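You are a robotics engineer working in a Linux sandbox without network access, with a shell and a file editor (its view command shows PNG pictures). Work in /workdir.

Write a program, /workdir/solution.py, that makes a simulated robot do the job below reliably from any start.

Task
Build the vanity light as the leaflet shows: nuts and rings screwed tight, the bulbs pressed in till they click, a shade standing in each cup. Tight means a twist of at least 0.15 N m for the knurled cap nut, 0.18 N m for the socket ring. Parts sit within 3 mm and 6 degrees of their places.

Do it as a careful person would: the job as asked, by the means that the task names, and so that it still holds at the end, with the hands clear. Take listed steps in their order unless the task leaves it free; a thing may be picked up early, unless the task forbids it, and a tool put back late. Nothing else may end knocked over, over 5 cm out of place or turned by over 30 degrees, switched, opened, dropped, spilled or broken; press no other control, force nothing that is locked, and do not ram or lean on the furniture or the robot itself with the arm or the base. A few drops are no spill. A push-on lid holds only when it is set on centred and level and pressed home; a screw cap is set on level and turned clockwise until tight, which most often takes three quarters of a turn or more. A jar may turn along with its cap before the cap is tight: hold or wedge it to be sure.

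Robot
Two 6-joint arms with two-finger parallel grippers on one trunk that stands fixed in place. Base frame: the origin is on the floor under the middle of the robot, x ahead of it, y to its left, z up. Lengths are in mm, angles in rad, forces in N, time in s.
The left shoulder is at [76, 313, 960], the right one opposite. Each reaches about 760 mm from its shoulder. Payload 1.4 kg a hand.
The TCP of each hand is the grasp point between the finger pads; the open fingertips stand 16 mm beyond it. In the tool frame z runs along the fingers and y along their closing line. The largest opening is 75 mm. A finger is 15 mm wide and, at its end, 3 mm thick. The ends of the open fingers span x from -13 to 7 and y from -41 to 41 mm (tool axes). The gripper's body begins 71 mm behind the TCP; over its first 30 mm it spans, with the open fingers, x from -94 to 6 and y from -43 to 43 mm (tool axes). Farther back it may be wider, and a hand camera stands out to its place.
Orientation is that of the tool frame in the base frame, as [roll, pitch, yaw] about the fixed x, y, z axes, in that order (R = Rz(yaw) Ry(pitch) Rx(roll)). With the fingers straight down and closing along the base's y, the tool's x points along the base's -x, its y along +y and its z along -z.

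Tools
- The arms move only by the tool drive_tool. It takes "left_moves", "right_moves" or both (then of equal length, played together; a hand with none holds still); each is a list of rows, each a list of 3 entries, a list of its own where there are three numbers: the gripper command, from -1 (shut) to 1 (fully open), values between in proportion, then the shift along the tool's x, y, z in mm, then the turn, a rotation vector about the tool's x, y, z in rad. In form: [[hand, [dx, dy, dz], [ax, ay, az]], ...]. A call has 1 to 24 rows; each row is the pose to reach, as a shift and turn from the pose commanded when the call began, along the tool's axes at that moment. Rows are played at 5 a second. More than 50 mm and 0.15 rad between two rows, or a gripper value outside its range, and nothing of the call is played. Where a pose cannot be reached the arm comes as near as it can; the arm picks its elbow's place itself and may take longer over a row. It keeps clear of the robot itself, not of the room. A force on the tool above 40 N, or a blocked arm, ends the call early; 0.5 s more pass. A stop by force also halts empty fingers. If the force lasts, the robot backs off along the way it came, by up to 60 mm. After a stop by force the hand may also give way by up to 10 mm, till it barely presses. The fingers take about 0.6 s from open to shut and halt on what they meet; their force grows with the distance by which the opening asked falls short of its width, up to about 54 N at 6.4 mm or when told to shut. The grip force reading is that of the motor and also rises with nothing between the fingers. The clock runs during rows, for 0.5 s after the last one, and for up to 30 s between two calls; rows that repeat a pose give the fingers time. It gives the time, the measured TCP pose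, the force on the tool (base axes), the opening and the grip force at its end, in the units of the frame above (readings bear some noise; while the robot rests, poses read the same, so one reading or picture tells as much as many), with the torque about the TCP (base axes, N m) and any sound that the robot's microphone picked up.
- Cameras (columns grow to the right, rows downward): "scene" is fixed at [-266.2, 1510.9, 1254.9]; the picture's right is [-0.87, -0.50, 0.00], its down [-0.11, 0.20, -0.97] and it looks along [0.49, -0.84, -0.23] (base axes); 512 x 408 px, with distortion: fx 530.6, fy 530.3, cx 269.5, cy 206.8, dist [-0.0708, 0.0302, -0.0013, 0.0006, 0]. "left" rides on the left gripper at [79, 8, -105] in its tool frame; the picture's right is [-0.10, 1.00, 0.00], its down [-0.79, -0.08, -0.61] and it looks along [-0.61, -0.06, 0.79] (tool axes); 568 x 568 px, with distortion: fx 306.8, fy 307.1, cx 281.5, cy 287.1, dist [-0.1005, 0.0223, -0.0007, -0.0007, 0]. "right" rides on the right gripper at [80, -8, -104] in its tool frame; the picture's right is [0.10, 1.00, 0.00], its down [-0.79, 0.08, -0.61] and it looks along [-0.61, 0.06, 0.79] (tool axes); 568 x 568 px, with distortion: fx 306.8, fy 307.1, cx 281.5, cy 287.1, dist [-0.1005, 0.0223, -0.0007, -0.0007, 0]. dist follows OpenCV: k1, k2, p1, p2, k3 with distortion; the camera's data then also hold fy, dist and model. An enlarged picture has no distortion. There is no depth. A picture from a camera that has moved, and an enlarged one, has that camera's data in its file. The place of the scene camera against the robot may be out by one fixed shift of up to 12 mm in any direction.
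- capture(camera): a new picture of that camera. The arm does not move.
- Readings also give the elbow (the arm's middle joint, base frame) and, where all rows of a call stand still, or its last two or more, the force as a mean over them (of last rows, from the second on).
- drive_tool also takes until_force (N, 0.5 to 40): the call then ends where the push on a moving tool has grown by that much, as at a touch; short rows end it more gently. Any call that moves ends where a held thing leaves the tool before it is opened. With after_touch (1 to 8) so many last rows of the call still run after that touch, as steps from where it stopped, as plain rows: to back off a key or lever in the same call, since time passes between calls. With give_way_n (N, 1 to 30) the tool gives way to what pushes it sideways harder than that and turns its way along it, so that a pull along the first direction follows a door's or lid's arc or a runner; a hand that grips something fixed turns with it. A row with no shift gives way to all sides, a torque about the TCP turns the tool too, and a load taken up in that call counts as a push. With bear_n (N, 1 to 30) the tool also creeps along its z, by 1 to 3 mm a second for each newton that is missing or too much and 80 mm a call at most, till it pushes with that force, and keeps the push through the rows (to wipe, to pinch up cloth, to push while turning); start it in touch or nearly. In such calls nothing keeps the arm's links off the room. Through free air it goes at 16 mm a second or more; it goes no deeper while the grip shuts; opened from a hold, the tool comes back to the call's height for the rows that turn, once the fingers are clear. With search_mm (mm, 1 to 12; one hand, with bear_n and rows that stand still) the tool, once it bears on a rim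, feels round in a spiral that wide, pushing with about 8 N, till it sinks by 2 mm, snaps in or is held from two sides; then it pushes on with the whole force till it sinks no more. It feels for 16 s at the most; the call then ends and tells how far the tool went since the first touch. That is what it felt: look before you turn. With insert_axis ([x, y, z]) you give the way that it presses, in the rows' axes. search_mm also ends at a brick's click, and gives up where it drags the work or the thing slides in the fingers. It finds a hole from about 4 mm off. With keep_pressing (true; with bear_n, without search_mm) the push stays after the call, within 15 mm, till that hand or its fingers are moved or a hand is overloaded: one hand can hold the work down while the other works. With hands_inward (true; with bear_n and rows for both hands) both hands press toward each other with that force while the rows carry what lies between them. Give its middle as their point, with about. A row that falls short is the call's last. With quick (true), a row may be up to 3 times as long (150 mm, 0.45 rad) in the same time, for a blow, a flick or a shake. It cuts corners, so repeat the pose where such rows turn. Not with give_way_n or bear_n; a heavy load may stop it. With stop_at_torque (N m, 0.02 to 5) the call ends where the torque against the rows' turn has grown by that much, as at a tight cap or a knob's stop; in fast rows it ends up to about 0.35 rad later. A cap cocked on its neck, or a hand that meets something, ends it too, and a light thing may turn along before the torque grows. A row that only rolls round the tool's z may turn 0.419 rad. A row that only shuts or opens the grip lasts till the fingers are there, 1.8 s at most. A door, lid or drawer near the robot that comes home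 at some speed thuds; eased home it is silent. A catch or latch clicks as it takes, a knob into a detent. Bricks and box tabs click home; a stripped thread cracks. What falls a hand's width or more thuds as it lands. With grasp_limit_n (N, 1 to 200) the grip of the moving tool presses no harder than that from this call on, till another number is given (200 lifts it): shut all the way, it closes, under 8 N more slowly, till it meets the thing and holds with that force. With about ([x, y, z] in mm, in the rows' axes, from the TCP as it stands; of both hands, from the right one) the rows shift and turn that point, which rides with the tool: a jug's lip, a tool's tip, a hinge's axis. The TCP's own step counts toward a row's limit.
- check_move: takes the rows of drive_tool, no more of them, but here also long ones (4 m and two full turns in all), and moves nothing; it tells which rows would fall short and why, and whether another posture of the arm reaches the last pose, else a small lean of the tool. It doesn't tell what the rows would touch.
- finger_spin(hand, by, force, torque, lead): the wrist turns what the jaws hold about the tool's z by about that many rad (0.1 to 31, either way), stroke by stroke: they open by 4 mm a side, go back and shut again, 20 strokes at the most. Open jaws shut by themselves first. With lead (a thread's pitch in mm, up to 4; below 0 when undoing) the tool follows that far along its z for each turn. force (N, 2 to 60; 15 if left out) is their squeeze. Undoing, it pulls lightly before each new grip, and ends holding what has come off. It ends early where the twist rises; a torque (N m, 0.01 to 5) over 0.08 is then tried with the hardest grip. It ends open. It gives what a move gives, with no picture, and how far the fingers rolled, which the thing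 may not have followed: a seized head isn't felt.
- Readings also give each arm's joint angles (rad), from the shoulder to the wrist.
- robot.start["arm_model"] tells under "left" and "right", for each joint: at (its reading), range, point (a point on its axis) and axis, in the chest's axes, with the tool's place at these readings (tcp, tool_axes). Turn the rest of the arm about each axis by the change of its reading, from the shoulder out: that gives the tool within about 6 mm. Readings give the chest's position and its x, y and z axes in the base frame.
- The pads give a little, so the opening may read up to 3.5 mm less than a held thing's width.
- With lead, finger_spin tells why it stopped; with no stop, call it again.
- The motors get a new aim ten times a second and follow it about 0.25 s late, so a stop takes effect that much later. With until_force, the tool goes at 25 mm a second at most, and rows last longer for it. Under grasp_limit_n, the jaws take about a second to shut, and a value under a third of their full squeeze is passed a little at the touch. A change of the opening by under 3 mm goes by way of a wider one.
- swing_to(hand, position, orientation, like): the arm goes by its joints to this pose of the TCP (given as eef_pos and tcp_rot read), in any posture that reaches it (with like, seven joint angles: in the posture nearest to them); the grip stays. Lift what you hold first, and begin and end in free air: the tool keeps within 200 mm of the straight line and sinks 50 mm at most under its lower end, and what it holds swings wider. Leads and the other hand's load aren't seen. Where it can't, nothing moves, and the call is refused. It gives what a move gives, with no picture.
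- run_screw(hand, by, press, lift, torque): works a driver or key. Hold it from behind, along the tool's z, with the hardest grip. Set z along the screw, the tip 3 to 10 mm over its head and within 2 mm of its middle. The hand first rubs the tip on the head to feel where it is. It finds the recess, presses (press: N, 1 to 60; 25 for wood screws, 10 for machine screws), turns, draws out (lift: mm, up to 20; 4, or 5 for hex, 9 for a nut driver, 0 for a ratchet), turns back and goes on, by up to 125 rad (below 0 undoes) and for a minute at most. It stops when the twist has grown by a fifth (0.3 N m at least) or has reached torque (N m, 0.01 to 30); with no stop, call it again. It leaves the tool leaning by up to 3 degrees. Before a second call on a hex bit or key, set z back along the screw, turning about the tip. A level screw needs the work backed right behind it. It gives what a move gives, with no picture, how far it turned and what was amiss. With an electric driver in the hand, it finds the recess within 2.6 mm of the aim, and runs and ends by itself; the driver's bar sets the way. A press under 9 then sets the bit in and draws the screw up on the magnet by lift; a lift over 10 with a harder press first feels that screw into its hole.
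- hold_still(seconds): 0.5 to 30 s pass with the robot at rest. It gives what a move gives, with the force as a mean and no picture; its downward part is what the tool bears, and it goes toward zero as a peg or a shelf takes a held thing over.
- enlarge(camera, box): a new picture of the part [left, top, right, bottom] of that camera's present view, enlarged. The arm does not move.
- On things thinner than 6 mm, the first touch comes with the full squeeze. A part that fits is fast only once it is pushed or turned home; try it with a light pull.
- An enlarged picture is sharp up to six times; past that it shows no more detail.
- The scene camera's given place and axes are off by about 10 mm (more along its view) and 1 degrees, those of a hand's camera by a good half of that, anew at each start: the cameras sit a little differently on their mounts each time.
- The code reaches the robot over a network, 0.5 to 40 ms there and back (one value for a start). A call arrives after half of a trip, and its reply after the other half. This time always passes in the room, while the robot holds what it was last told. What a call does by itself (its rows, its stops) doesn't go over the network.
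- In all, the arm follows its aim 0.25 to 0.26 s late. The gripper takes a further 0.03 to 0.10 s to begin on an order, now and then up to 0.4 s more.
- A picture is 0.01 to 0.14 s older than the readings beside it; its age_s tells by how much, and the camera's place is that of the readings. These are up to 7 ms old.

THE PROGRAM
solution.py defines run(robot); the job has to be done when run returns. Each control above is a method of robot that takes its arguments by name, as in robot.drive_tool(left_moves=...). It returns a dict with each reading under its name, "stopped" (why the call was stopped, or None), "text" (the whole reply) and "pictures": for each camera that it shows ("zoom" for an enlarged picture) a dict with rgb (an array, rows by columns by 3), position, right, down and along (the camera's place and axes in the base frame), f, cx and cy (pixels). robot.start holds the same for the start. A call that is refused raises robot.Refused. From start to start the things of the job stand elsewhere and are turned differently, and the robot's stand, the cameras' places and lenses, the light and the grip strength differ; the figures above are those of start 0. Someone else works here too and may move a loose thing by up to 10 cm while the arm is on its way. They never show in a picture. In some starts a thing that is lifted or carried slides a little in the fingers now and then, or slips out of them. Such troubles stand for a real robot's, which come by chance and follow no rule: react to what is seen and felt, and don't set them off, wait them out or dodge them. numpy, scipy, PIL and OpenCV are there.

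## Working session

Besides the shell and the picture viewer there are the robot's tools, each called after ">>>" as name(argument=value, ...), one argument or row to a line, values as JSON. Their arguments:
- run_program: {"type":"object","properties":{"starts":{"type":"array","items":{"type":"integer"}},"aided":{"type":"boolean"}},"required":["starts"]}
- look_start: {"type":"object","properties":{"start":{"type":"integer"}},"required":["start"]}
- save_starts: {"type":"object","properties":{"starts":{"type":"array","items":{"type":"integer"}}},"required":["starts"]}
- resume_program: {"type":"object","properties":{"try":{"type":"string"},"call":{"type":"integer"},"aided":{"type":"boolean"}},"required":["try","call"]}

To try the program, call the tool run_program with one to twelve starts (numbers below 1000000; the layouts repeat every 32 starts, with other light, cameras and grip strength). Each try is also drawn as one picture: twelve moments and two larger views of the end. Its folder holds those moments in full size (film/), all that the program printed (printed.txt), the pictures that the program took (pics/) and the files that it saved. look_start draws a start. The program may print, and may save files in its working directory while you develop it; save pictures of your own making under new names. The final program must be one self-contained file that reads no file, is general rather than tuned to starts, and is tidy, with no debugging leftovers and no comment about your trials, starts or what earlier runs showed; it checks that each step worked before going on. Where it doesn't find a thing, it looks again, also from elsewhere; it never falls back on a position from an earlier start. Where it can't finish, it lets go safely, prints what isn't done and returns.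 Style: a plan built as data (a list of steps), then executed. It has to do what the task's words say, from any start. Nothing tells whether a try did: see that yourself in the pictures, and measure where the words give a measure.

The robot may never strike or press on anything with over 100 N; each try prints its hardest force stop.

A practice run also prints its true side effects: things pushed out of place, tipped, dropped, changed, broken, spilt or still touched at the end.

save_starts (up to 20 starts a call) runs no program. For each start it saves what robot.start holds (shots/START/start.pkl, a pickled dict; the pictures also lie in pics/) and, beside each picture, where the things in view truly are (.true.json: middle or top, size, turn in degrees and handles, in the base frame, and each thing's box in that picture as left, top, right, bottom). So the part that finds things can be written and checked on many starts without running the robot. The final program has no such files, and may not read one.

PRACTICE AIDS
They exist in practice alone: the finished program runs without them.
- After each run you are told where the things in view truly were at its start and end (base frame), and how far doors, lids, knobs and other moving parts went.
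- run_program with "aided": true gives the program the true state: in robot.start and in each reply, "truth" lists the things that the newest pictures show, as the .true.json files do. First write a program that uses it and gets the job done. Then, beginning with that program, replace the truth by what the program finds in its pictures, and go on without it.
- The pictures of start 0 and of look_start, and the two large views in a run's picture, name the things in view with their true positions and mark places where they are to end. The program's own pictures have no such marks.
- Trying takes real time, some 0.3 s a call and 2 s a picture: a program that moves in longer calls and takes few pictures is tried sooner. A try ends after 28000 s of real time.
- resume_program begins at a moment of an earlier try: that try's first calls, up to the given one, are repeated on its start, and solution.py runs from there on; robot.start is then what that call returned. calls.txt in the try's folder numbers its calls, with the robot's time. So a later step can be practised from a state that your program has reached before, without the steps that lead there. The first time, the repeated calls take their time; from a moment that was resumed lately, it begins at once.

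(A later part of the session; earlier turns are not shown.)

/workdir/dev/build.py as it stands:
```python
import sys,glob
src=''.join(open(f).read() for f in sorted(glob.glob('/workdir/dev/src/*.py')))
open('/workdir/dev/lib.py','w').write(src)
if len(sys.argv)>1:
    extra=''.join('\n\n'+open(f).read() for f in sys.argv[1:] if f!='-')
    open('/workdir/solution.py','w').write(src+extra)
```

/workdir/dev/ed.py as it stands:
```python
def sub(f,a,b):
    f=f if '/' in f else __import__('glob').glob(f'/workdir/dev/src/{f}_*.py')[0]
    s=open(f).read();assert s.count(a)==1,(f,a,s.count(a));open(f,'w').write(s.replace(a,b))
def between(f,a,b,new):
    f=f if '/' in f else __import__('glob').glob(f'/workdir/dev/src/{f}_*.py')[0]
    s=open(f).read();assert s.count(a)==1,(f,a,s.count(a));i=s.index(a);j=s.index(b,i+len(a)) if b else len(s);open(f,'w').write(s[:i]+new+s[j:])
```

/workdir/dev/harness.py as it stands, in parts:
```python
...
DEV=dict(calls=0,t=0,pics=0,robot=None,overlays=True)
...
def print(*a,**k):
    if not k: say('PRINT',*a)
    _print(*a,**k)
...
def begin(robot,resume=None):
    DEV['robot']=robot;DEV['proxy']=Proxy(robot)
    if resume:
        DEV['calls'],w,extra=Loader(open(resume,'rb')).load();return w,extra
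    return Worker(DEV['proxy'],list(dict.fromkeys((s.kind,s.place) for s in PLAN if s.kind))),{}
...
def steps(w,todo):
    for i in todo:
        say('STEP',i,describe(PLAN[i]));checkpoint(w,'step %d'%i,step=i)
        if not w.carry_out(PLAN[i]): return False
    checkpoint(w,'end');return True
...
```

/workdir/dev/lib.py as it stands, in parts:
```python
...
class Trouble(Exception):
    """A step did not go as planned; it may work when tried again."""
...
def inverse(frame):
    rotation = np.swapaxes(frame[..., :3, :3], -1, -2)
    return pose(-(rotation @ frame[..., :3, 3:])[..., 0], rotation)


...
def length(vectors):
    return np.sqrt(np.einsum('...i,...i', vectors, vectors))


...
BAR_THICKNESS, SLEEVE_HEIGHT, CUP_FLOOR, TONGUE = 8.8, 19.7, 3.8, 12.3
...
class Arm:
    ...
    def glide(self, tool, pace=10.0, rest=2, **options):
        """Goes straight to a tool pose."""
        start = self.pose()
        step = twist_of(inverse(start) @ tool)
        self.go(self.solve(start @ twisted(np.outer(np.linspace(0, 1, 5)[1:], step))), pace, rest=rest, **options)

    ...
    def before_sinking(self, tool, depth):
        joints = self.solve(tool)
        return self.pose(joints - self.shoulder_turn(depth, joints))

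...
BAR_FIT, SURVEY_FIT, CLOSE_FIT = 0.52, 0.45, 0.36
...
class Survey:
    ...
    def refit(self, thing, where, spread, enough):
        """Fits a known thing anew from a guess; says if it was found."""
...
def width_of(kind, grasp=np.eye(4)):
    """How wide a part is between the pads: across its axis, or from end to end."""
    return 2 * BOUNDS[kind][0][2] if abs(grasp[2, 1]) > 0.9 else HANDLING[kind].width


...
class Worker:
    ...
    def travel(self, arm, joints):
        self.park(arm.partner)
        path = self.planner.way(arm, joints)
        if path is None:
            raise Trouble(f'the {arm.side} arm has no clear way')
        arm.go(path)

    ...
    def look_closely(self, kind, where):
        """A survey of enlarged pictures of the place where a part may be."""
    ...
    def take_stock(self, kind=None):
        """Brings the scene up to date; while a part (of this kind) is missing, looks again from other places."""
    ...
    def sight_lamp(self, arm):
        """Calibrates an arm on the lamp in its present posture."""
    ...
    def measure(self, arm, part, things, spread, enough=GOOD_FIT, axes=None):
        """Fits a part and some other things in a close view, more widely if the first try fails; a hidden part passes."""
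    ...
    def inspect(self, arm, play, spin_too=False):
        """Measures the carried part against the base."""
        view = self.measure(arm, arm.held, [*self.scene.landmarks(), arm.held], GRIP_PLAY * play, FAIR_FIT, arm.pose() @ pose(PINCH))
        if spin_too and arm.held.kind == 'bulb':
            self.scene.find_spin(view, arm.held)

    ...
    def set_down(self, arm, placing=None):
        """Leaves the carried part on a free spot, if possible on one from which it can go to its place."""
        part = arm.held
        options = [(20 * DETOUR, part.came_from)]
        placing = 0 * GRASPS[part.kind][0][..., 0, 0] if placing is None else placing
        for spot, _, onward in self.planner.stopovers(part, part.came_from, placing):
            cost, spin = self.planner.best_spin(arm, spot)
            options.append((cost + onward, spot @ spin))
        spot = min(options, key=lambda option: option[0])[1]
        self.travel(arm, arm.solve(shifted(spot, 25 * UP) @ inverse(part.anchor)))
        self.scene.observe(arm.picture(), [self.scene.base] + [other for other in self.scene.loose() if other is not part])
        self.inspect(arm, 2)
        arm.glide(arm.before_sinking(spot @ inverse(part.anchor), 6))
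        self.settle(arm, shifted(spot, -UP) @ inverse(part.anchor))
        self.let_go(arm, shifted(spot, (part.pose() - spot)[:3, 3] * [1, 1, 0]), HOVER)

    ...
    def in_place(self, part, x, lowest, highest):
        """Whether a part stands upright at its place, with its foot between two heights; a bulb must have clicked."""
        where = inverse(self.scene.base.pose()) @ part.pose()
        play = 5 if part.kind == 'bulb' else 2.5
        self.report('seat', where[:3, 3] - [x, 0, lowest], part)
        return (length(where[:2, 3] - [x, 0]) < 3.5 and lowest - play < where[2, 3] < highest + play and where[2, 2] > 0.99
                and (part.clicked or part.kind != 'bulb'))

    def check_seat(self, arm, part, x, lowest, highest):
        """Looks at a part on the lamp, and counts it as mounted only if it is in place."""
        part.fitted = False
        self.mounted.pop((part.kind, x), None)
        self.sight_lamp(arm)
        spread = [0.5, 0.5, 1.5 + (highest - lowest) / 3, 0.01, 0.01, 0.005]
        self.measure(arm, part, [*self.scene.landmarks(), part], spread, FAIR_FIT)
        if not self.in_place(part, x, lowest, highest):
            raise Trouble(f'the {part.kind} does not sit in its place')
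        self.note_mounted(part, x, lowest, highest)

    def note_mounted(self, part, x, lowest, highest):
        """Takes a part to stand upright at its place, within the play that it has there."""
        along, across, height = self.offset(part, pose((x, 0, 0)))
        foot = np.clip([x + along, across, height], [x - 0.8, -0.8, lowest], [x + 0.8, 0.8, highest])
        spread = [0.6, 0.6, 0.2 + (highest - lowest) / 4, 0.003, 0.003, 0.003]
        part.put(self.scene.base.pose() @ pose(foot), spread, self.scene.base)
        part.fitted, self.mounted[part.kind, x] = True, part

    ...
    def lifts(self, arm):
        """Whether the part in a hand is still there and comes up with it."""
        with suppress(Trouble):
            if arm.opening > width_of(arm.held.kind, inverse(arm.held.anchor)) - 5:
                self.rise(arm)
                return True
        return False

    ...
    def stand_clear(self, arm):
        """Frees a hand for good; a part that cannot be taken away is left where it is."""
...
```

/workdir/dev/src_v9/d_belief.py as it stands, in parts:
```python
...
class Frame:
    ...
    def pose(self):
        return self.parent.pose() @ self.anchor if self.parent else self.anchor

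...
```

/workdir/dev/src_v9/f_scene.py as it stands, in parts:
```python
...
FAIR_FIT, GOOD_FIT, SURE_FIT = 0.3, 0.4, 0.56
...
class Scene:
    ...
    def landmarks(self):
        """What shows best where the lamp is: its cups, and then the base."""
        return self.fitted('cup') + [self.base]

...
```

```bash
cd /workdir/dev; ./lg 44 97 159 400 "see " | cut -c1-220; grep -a -A4 "^ 165 " /workdir/runs/041_start97/log.txt | head -1 | cut -c200-700; ./lg 41 97 167 172 | cut -c1-200
```

```text
 159 405.6 mv r 11 at [474 11 821] asked [-347 -228 283 -28 -244 -263] err [6 7 7 7 0 -5] [-5.5 -0.3 -6.4] lag [-2 13 5 -25 -11 -6] F [-0.7 0.5 2.4] w 21.70
 161 405.6 >> roll 0.00 0.059605514916821305 
 161 405.6 enter right 
 162 409.1 D 13 21.70 [0.9 0.5 1.3] [0.07 0.07 0.01] [6 14 4 -22 -11 13] [716 649 419 -2021 -275 -236] [3.26 -3.75 2.21] {'base': 9.5 'bar': 14.4}
 162 409.1 mv r 11 at [471 6 808] asked [21 -31 276 -485 -60 26] err [-2 6 8 4 -1 -2] [-2.6 -3.7 -6 ] lag [6 14 4 -22 -11 13] F [0.9 0.5 1.3] w 21.70
 164 412.9 D 15 21.70 [-1.1 0.3 -1.5] [0.02 0.02 0.03] [1 -3 -4 -8 -3 0] [719 648 419 -2032 -267 -230] [0.56 -2.71 3.35] {'base': 10.3}
 165 414.1 D 3 21.70 [-1.3 -1.6 1.7] [0.06 0.02 0.0] [-1 20 -4 -7 -2 0] [721 650 419 -2033 -267 -231] [-0.03 -3.41 2.54] {'base': 9.6 'bar': 14.7}
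 166 415.2 D 3 21.70 [-2.5 -1.6 5.4] [0.04 0.04 0.02] [1 37 5 29 2 1] [719 654 419 -2032 -266 -230] [1.24 -3.73 -0.07] {'base': 10.1 'bar': 12.2}
 167 416.4 D 3 21.70 [-2.4 -2.5 5.8] [-0.04 0.02 -0.07] [4 44 10 41 18 10] [723 656 419 -2032 -261 -225] [-0.89 -5.42 -0.85] {'base': 8.5 'bar': 11.4}
 168 417.5 D 3 21.70 [-2.7 -2.0 8.3] [-0.05 0.05 -0.05] [2 50 9 24 19 9] [723 657 419 -2035 -262 -225] [-1.17 -5.24 -0.72] {'base': 8.1 'bar': 11.5}
 169 418.7 D 3 21.70 [-5.7 -3.5 10.1] [-0.12 0.08 0.06] [-7 54 10 9 -9 -12] [716 660 419 -2040 -270 -232] [1.83 -2.2 -0.96] {'base': 8.4 'bar': 11.2}
 170 420.4 D 3 21.70 [-3.3 -1.5 6.1] [-0.13 0.06 0.02] [-8 40 9 33 0 -14] [715 681 419 -2084 -279 -230] [0.7 2.52 -3.67] {'base': 6.3 'bar': 8.4}
 171 421.6 D 3 21.70 [-2.0 -1.8 7.9] [-0.08 0.1 -0.08] [1 46 10 15 27 3] [719 682 419 -2086 -270 -218] [-1.85 1.09 -3.86] {'base': 7.0 'bar': 8.3}
 172 422.7 D 3 21.80 [-4.1 -2.3 8.4] [-0.07 0.11 -0.07] [1 50 9 0 29 6] [718 684 420 -2090 -272 -222] [-1.32 1.8 -4.41] {'base': 7.7 'bar': 7.7}
 172 422.7 >> dragged 1 [1.8 1.31 -4.41 4.93 -11.03 0.42] [-4.1 -2.3 8.4] 
 173 425.7 D 12 21.70 [-5.5 -4.4 2.4] [-0.01 -0.21 -0.22] [-5 32 -17 19 25 4] [701 709 183 -1665 -243 -260] [0.4 1.58 -4.5 ] {'base': 7.0 'bar': 8.4}
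 173 425.7 >> righted [1.57 -0.4 -4.5 -0.6 -0.48 -0.71] 
 174 425.7 >> entered [1.95 0.8 -4.19 -0.54 -0.4 -0.62] [0.91 0.38 -0.15] TRUE [0 -55] foot 45 tilt 0 yaw -32 BEL [1.7 -54.1] 45.3
 174 425.7 lower right 
 174 425.7 >> lowered 0 [0.98 1.87 0.31] TRUE [0 -55] foot 45 tilt 0 yaw -32 BEL [1.7 -54.1] 45.3
 174 425.7 let_go right 16.5
 176 428.5 mv r 3 at [479 11 822] asked [-0 -37 -15 51 0 0] err [0 -0 -3 4 -0 1] [0.1 0.1 0.5] lag [-0 -27 -16 11 0 -1] F [0.5 -0.1 -3.0] w 39.30
 176 428.5 check_seat right nut(484,13,785) 55.0 45.0 45.0
 178 428.5 >> seat [-0.32 0.07 0.6 ] TRUE [0 -55] foot 45 tilt 0 yaw -32 BEL [-0.1 -54.7] 45.6
o far: 1, the hardest at 40 N | stopped in row 19 (right hand): the force on the tool passed its limit at 40 N (the readings are from after the stop); the commanded pose is now the measured one
 167 417.9 TEXT swing_to None stops so far: 1 the hardest at 40 N
 167 417.9 TROUBLE in enter the right arm was stopped: stopped in row 19 (right hand): the force on the tool passed its limit at 40 N (the readings are from after the stop); the commanded pose is now 
 167 417.9 PRINT put on the nut at +55 mm: the right arm was stopped: stopped in row 19 (right hand): the force on the tool passed its limit at 40 N (the readings are from after the stop); the command
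 167 417.9 withdraw right
 168 420.4 TEXT drive_tool None stops so far: 1 the hardest at 40 N
 168 420.4 mv r 9 at [475 8 901] asked [-3 -238 -102 339 2 2] err [-3 2 3 3 2 2] [-0.3 -2 -2.7] lag [-2 -31 -23 9 9 9] F [-1.3 -1.1 -3.8] w 22.30
 168 420.4 set_down right
 169 424.8 TEXT drive_tool None stops so far: 1 the hardest at 40 N
 169 424.8 mv r 9 at [298 159 781] asked [394 297 -84 -47 250 181] err [-0 4 -1 6 2 0] [-0.8 -1.1 -2.2] lag [5 16 -19 -23 9 11] F [-1.9 -4.4 1.9] w 22.30
 170 424.8 see r wide bas0.58 cup0.52 cup0.66 cup0.38 sle0.52 sle0.31 sle0.51 bul0.57 bul0.61 bul0.31
 171 424.8 see r zoom nut0.43
 172 426.7 TEXT drive_tool None stops so far: 1 the hardest at 40 N
 172 426.7 mv r 3 at [299 159 762] asked [4 44 32 -117 -4 -1] err [-2 -0 3 8 -2 -1] [-0.3 -3.1 -2 ] lag [6 20 9 -26 -10 -10] F [1.0 -0.3 2.2] w 22.30
```

```bash
cd /workdir/dev; cat > _e.py <<'EOF'
from ed import *
sub('i',"length(where[:2, 3] - [x, 0]) < 3.5 and","length(where[:2, 3] - [x, 0]) < 6 and")
between('i',"        part.fitted = False\n        self.mounted.pop","    def note_mounted",'''        expected, joints, grip = part.pose(), arm.joints, arm.grip
        spread = np.array([0.5, 0.5, 1.5 + (highest - lowest) / 3, 0.01, 0.01, 0.005])
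        part.fitted = False
        self.mounted.pop((part.kind, x), None)
        self.sight_lamp(arm)
        with suppress(Trouble):
            self.measure(arm, part, [*self.scene.landmarks(), part], spread, FAIR_FIT)
            if self.in_place(part, x, lowest, highest):
                return self.note_mounted(part, x, lowest, highest)
        if not (self.look_closely(part.kind, expected).refit(part, expected, spread, SURVEY_FIT) and self.in_place(part, x, lowest, highest)):
            raise Trouble(f'the {part.kind} does not sit in its place')
        self.note_mounted(part, x, lowest, highest)
        arm.grip = grip
        self.travel(arm, joints)

''')
sub('i',"""        spot = min(options, key=lambda option: option[0])[1]
""","""        edge = self.scene.table.pose()[0, 3]
        spot = min(options, key=lambda option: option[0] + 3 * np.exp((edge - option[1][0, 3]) / 50))[1]
""")
sub('i',"""        self.inspect(arm, 2)
        arm.glide(arm.before_sinking(spot""","""        with suppress(Trouble):  # a part that has turned in the fingers is set down all the same
            self.inspect(arm, 2)
        arm.glide(arm.before_sinking(spot""")
sub('i',"if arm.opening > width_of(arm.held.kind, inverse(arm.held.anchor)) - 5:","if arm.opening > 3:")
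EOF
python3 _e.py; cat src/f_scene.py src/d_belief.py; grep -n "Slip" src/*.py
```

```text
# --------------------------------------------------------------------------
# The scene: all things and both arms, what a picture says of them, and what is in the way
# --------------------------------------------------------------------------

FAIR_FIT, GOOD_FIT, SURE_FIT = 0.3, 0.4, 0.56
FAR_ENOUGH, ELBOW_ROOM = 30.0, 15.0
TOUCHABLE = {'table': 3.0, 'base': 1.0, 'bar': 3.0, 'rack': 1.0, 'cup': 1.0}  # a near miss of these is less grave
ROBOT_BODY = Hull(corners_of((-200, -500, 0), (166, 500, 862)))


class Scene:
    def __init__(self, robot):
        self.belief = Belief()
        self.arms = [Arm(robot, side, self.belief) for side in ('left', 'right')]
        self.arms[1].partner, self.arms[0].partner = self.arms
        self.fingers = {arm: Thing(self.belief, 'fingers', arm.pose(), (0.5, 0.2, 0.5, 0.002, 0.004, 0.002), arm)
                        for arm in self.arms}
        self.things = []
        self.base = self.table = None
        self.random = np.random.default_rng(0)

    def add(self, kind, where, spread, parent=None):
        self.things.append(Thing(self.belief, kind, where, spread, parent))
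        return self.things[-1]

    def loose(self):
        return [thing for thing in self.things if thing.kind in HANDLING and not thing.fitted]

    def fitted(self, *kinds):
        return [thing for thing in self.things if thing.fitted and thing.kind in kinds]

    def landmarks(self):
        """What shows best where the lamp is: its cups, and then the base."""
        return self.fitted('cup') + [self.base]

    def hands(self, camera):
        return [(hand_shape(arm.opening), inverse(arm.pose()) @ camera) for arm in self.arms]

    def blockers(self, camera, middle, radius, leave_out=None):
        """The things that may hide a ball from a camera, each with the camera's pose in its axes."""
        eye, sight = camera[:3, 3], middle - camera[:3, 3]
        found = []
        for thing in self.things:
            centre = thing.middle()
            share = np.clip((centre - eye) @ sight / (sight @ sight), 0, 1)
            near = length(eye + share * sight - centre) < thing.radius + radius
            if near and thing is not leave_out and (thing is not self.table or eye[2] < thing.pose()[2, 3] + 5):
                found.append((thing.shape, inverse(thing.pose()) @ camera))
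        return found

    def sight(self, view, thing, blockers, budget, tries):
        """The best fit of a thing; until one is sure, further tries start from other likely poses."""
        expected, sensitivity = self.belief.relation(view.arm.camera, thing)
        covariance = sensitivity @ self.belief.covariance @ sensitivity.T
        fits = [track(view, thing.shape, expected, covariance, blockers, budget)]
        for twist in self.random.multivariate_normal(np.zeros(6), covariance, tries - 1):
            if fits[-1] and fits[-1].quality > SURE_FIT:
                break
            fits.append(track(view, thing.shape, expected @ twisted(twist), covariance / 5, blockers, budget))
        return max(filter(None, fits), key=lambda fit: fit.quality, default=None)

    def see_fingers(self, view):
        """Learns where a camera sits on its hand from the open fingers in its picture."""
        sighting = self.sight(view, self.fingers[view.arm], [], 10000, 5)
        if sighting and sighting.quality > SURE_FIT:
            self.belief.learn(view.arm.camera, self.fingers[view.arm], sighting)

    def find_spin(self, view, bulb):
        """Turns the belief of a bulb about its own axis to where its tongue fits a close view best."""
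        camera = view.arm.camera.pose()
        expected, blockers = inverse(camera) @ bulb.pose(), self.hands(camera) + self.blockers(camera, bulb.middle(), 40, bulb)
        if (view.outline(bulb.shape, expected, blockers).points[:, 2] < TONGUE - 1).sum() < 18:
            return
        covariance, options = np.diag([0.5, 0.5, 0.3, 0.02, 0.02, 0.06]) ** 2, []
        for spin in pose(rotation=about(UP, np.arange(-9, 9) * np.pi / 18)):
            if fit := track(view, bulb.shape, expected @ spin, covariance, blockers, 200):
                angle = twist_of(inverse(expected) @ fit.pose)[5]
                options.append((fit.quality + 0.05 * np.exp(-(angle / 0.15) ** 2), angle))
        bulb.spin(max(options, default=(0, 0))[1])

    def observe(self, view, things, budget=5000, tries=1, enough=GOOD_FIT):
        """Learns from one picture; returns how well each thing fitted that should show in it."""
        fits = {}
        for thing in things:
            camera = view.arm.camera.pose()
            blockers = self.hands(camera) + self.blockers(camera, thing.middle(), thing.radius, thing)
            sighting = self.sight(view, thing, blockers, budget, tries)
            if sighting:
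                fits[thing] = sighting.quality
                if sighting.quality > enough:
                    self.belief.learn(view.arm.camera, thing, sighting)
        return fits

    def gap_at(self, points, things=None):
        """How far points are from some solids, by default from all on the table."""
        gaps = [thing.shape.distance(carry(inverse(thing.pose()), points.reshape(-1, 3)))
                for thing in things or self.things if things or thing is not self.table]
        return np.min(gaps, 0).reshape(points.shape[:-1])

    def may_rest(self, part):
        """Whether a part is near enough to something else to lie on it."""
        return self.gap_at(carry(part.pose(), part.shape.skin()), [thing for thing in self.things if thing is not part]).min() < 12

    def beside(self, points, parts):
        """How far points are from the space in and over some standing parts."""
        gaps = [length((points - part.middle())[..., :2]) - FOOT_RADIUS[part.kind] for part in parts if part.kind in FOOT_RADIUS]
        return np.min([np.full(points.shape[:-1], np.inf)] + gaps, 0)

    def room_at(self, points):
        return np.minimum(self.gap_at(points), self.beside(points, self.things))

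    def clearance(self, arm, joints, opening, load=None, company=True):
        """The least gap between an arm and all else, for each set of joints.

        `load` holds points of a carried part in tool axes; `company` says if the other arm counts.
        """
        things = [thing for thing in self.things if thing is not arm.held]
        middles, reaches = np.array([thing.middle() for thing in things]), [thing.radius for thing in things]
        other_centres, other_radii = arm.partner.bulk(arm.partner.joints)
        result = []
        for some in np.array_split(joints, len(joints) // 150 + 1):
            centres, radii = arm.balls(some, opening, load)
            points, radii = centres.reshape(-1, 3), np.tile(radii, len(some))
            gaps = np.minimum(ROBOT_BODY.distance(points) - radii, FAR_ENOUGH)
            if company:
                gaps = np.minimum(gaps, (cdist(points, other_centres) - other_radii).min(1) - radii - ELBOW_ROOM)
            for thing, near in zip(things, cdist(middles, points) - radii < np.add(reaches, FAR_ENOUGH)[:, None]):
                if near.any():
                    gap = thing.shape.distance(carry(inverse(thing.pose()), points[near])) - radii[near]
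                    gaps[near] = np.minimum(gaps[near], gap + TOUCHABLE.get(thing.kind, 0))
            result.append(gaps.reshape(centres.shape[:2]).min(1))
        refused = 150 * cdist(joints, arm.refused).min(1, initial=np.inf) - 15
        return np.minimum(np.concatenate(result), refused)


# --------------------------------------------------------------------------
# What is believed: a Kalman filter over the poses of things and the arms' errors
# --------------------------------------------------------------------------

class Belief:
    def __init__(self):
        self.covariance = np.zeros((0, 0))
        self.members = []

    def enrol(self, member, size):
        """Adds unknowns that belong to a member and returns their place."""
        known = len(self.covariance)
        self.covariance = np.pad(self.covariance, (0, size))
        self.members.append(member)
        return slice(known, known + size)

    def renew(self, block, covariance, keep=0.0):
        """Forgets what was known about a block, but for the part to keep."""
        self.covariance[block] *= keep
        self.covariance[:, block] *= keep
        self.covariance[block, block] += (1 - keep ** 2) * covariance

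    def relation(self, camera, thing):
        """A thing's pose in a camera's axes, and how its twist depends on the unknowns."""
        sensitivity = adjoint(inverse(thing.pose())) @ (thing.sensitivity() - camera.sensitivity())
        return inverse(camera.pose()) @ thing.pose(), sensitivity

    def learn(self, camera, thing, sighting):
        taken = np.zeros(len(self.covariance))
        for _ in range(3):
            expected, sensitivity = self.relation(camera, thing)
            shared = self.covariance @ sensitivity.T
            gain = shared @ np.linalg.inv(np.eye(6) + sighting.information @ sensitivity @ shared)
            surprise = twist_of(inverse(expected) @ sighting.pose) + sensitivity @ taken
            step = gain @ (sighting.information @ surprise + sighting.gradient) - taken
            for member in self.members:
                member.absorb(step[member.block])
            taken += step
        self.covariance -= gain @ sighting.information @ shared.T
        self.covariance = (self.covariance + self.covariance.T) / 2


class Frame:
    """An uncertain pose that stands in the room or rides on a parent."""

    def __init__(self, belief, where, spread, parent=None, axes=None):
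        self.belief = belief
        self.block = belief.enrol(self, 6)
        self.put(where, spread, parent, axes)

    def put(self, where, spread, parent=None, axes=None):
        """Sets the pose anew; the spread is that of a twist in `axes`, upright ones by default."""
        self.parent = parent
        self.anchor = inverse(parent.pose()) @ where if parent else where
        self.belief.renew(self.block, np.zeros((6, 6)))
        self.loosen(spread, axes)

    def loosen(self, spread, axes=None):
        where = self.pose()
        root = adjoint(inverse(where) @ (pose(where[:3, 3]) if axes is None else axes)) * spread
        self.belief.covariance[self.block, self.block] += root @ root.T

    def spin(self, angle):
        """Turns the frame about its own z."""
        spin = pose(rotation=about(UP, angle))
        self.anchor, change, covariance = self.anchor @ spin, adjoint(inverse(spin)), self.belief.covariance
        covariance[self.block] = change @ covariance[self.block]
        covariance[:, self.block] = covariance[:, self.block] @ change.T

    def pose(self):
        return self.parent.pose() @ self.anchor if self.parent else self.anchor

    def sensitivity(self):
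        """The twist in the room for a unit change of each unknown."""
        result = self.parent.sensitivity() if self.parent else np.zeros((6, len(self.belief.covariance)))
        result[:, self.block] += adjoint(self.pose())
        return result

    def absorb(self, step):
        self.anchor = self.anchor @ twisted(step)


def on_table(shift, yaw=0.002):
    """The spread of a thing that rests on a level surface."""
    return np.array([shift, shift, 0.1, 0.002, 0.002, yaw])


class Thing(Frame):
    def __init__(self, belief, kind, where, spread, parent=None):
        super().__init__(belief, where, spread, parent)
        self.kind, self.shape = kind, SHAPES[kind]
        self.radius = BOUNDS[kind][1]
        self.fitted, self.examined, self.clicked, self.came_from = False, False, False, None

    def middle(self):
        return carry(self.pose(), BOUNDS[self.kind][0])
src/a_geometry.py:28:class Slip(Trouble):
src/e_arm.py:192:                    raise Slip(f'the {self.side} hand lost its hold')
src/e_arm.py:289:        except Slip:
src/e_arm.py:299:            except Slip:
src/i_skills.py:382:            with suppress(Slip):
src/i_skills.py:498:        except Slip:Traceback (most recent call last):
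  File "/workdir/dev/_e.py", line 27, in <module>
    sub('i',"if arm.opening > width_of(arm.held.kind, inverse(arm.held.anchor)) - 5:","if arm.opening > 3:")
    ~~~^^^^^^^^^^^^^^^^^^^^^^^^^^^^^^^^^^^^^^^^^^^^^^^^^^^^^^^^^^^^^^^^^^^^^^^^^^^^^^^^^^^^^^^^^^^^^^^^^^^^^
  File "/workdir/dev/ed.py", line 3, in sub
    s=open(f).read();assert s.count(a)==1,(f,a,s.count(a));open(f,'w').write(s.replace(a,b))
                            ^^^^^^^^^^^^^
AssertionError: ('/workdir/dev/src/i_skills.py', 'if arm.opening > width_of(arm.held.kind, inverse(arm.held.anchor)) - 5:', 0)
```

```bash
cd /workdir/dev; wc -l src/i_skills.py src/j_plan.py; grep -n "arm.opening > width_of" src/*.py; diff src_v9/i_skills.py src/i_skills.py
```

```text
  500 src/i_skills.py
   89 src/j_plan.py
  589 total
src/j_plan.py:12:            if arm.opening > width_of(arm.held.kind, inverse(arm.held.anchor)) - 5:
252c252,253
<         spot = min(options, key=lambda option: option[0])[1]
---
>         edge = self.scene.table.pose()[0, 3]
>         spot = min(options, key=lambda option: option[0] + 3 * np.exp((edge - option[1][0, 3]) / 50))[1]
255c256,257
<         self.inspect(arm, 2)
---
>         with suppress(Trouble):  # a part that has turned in the fingers is set down all the same
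>             self.inspect(arm, 2)
321c323
<         way = facing * np.sign(fit.short)
---
>         way, slant = facing * np.sign(fit.short), fit.slant + facing @ mouth[:3, 2]
324c326
<             axes = about(np.cross(facing, UP), fit.slant) @ about(UP, yaw * (part.kind == 'bulb')) @ mouth[:3, :3]
---
>             axes = about(np.cross(facing, UP), slant) @ about(UP, yaw * (part.kind == 'bulb')) @ mouth[:3, :3]
389c391
<         return (length(where[:2, 3] - [x, 0]) < 3.5 and lowest - play < where[2, 3] < highest + play and where[2, 2] > 0.99
---
>         return (length(where[:2, 3] - [x, 0]) < 6 and lowest - play < where[2, 3] < highest + play and where[2, 2] > 0.99
393a396,397
>         expected, joints, grip = part.pose(), arm.joints, arm.grip
>         spread = np.array([0.5, 0.5, 1.5 + (highest - lowest) / 3, 0.01, 0.01, 0.005])
397,399c401,405
<         spread = [0.5, 0.5, 1.5 + (highest - lowest) / 3, 0.01, 0.01, 0.005]
<         self.measure(arm, part, [*self.scene.landmarks(), part], spread, FAIR_FIT)
<         if not self.in_place(part, x, lowest, highest):
---
>         with suppress(Trouble):
>             self.measure(arm, part, [*self.scene.landmarks(), part], spread, FAIR_FIT)
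>             if self.in_place(part, x, lowest, highest):
>                 return self.note_mounted(part, x, lowest, highest)
>         if not (self.look_closely(part.kind, expected).refit(part, expected, spread, SURVEY_FIT) and self.in_place(part, x, lowest, highest)):
401a408,409
>         arm.grip = grip
>         self.travel(arm, joints)
422c430,431
<         clear, mouth, rest = (pose((x, 0, height)) @ spin for height in fit[:3])
---
>         roll = self.planner.bar_roll(arm, spin) if kind == 'bar' else np.eye(4)
>         clear, mouth, rest = (pose((x, 0, height)) @ roll @ spin for height in fit[:3])
428a438
>         self.report('roll', roll[2, 1], strain(arm, arm.solve(self.over(arm, mouth, 0))))
435c445
<         self.let_go(arm, self.scene.base.pose() @ rest, fit.clear + 12 - fit.rest)
---
>         self.let_go(arm, self.scene.base.pose() @ pose((x, 0, fit.rest)) @ spin, fit.clear + 12 - fit.rest)
```

```bash
cd /workdir/dev; python3 - <<'EOF'
from ed import *
sub('j',"if arm.opening > width_of(arm.held.kind, inverse(arm.held.anchor)) - 5:","if arm.opening > 3:")
EOF
cd /workdir/runs; for d in 034* 037* 041*; do awk -v d=$d '/PRINT.*lost its hold/{k=$7; n=1; next} n && / mv /{print d,k,$NF; n=0}' $d/log.txt; done | tr '\n' ';'
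```

```text
034_start33 bar 0.00;034_start33 sleeve 0.00;034_start46 bar 0.00;037_start96 bar 0.00;037_start97 cup 0.00;041_start103 sleeve 0.00;041_start104 nut 0.00;041_start106 shade 31.00;
```

```bash
cd /workdir/dev; python3 - <<'EOF'
from ed import *
sub('j',"""        with suppress(Trouble):
            if arm.opening > 3:""","""        width = BAR_THICKNESS if arm.held.kind == 'bar' else width_of(arm.held.kind, inverse(arm.held.anchor))
        with suppress(Trouble):
            if arm.opening > width - 5:""")
EOF
cat > x19.py <<'EOF'
@guarded
def run(robot):
    w,_=begin(robot)
    w.take_stock()
    ok=steps(w,range(2))
    for arm in w.scene.arms: w.stand_clear(arm)
    print('END',ok,DEV['t'],'cpu %.0f'%time.process_time())
EOF
python3 build.py harness.py x19.py
```

```text
(no output)
```

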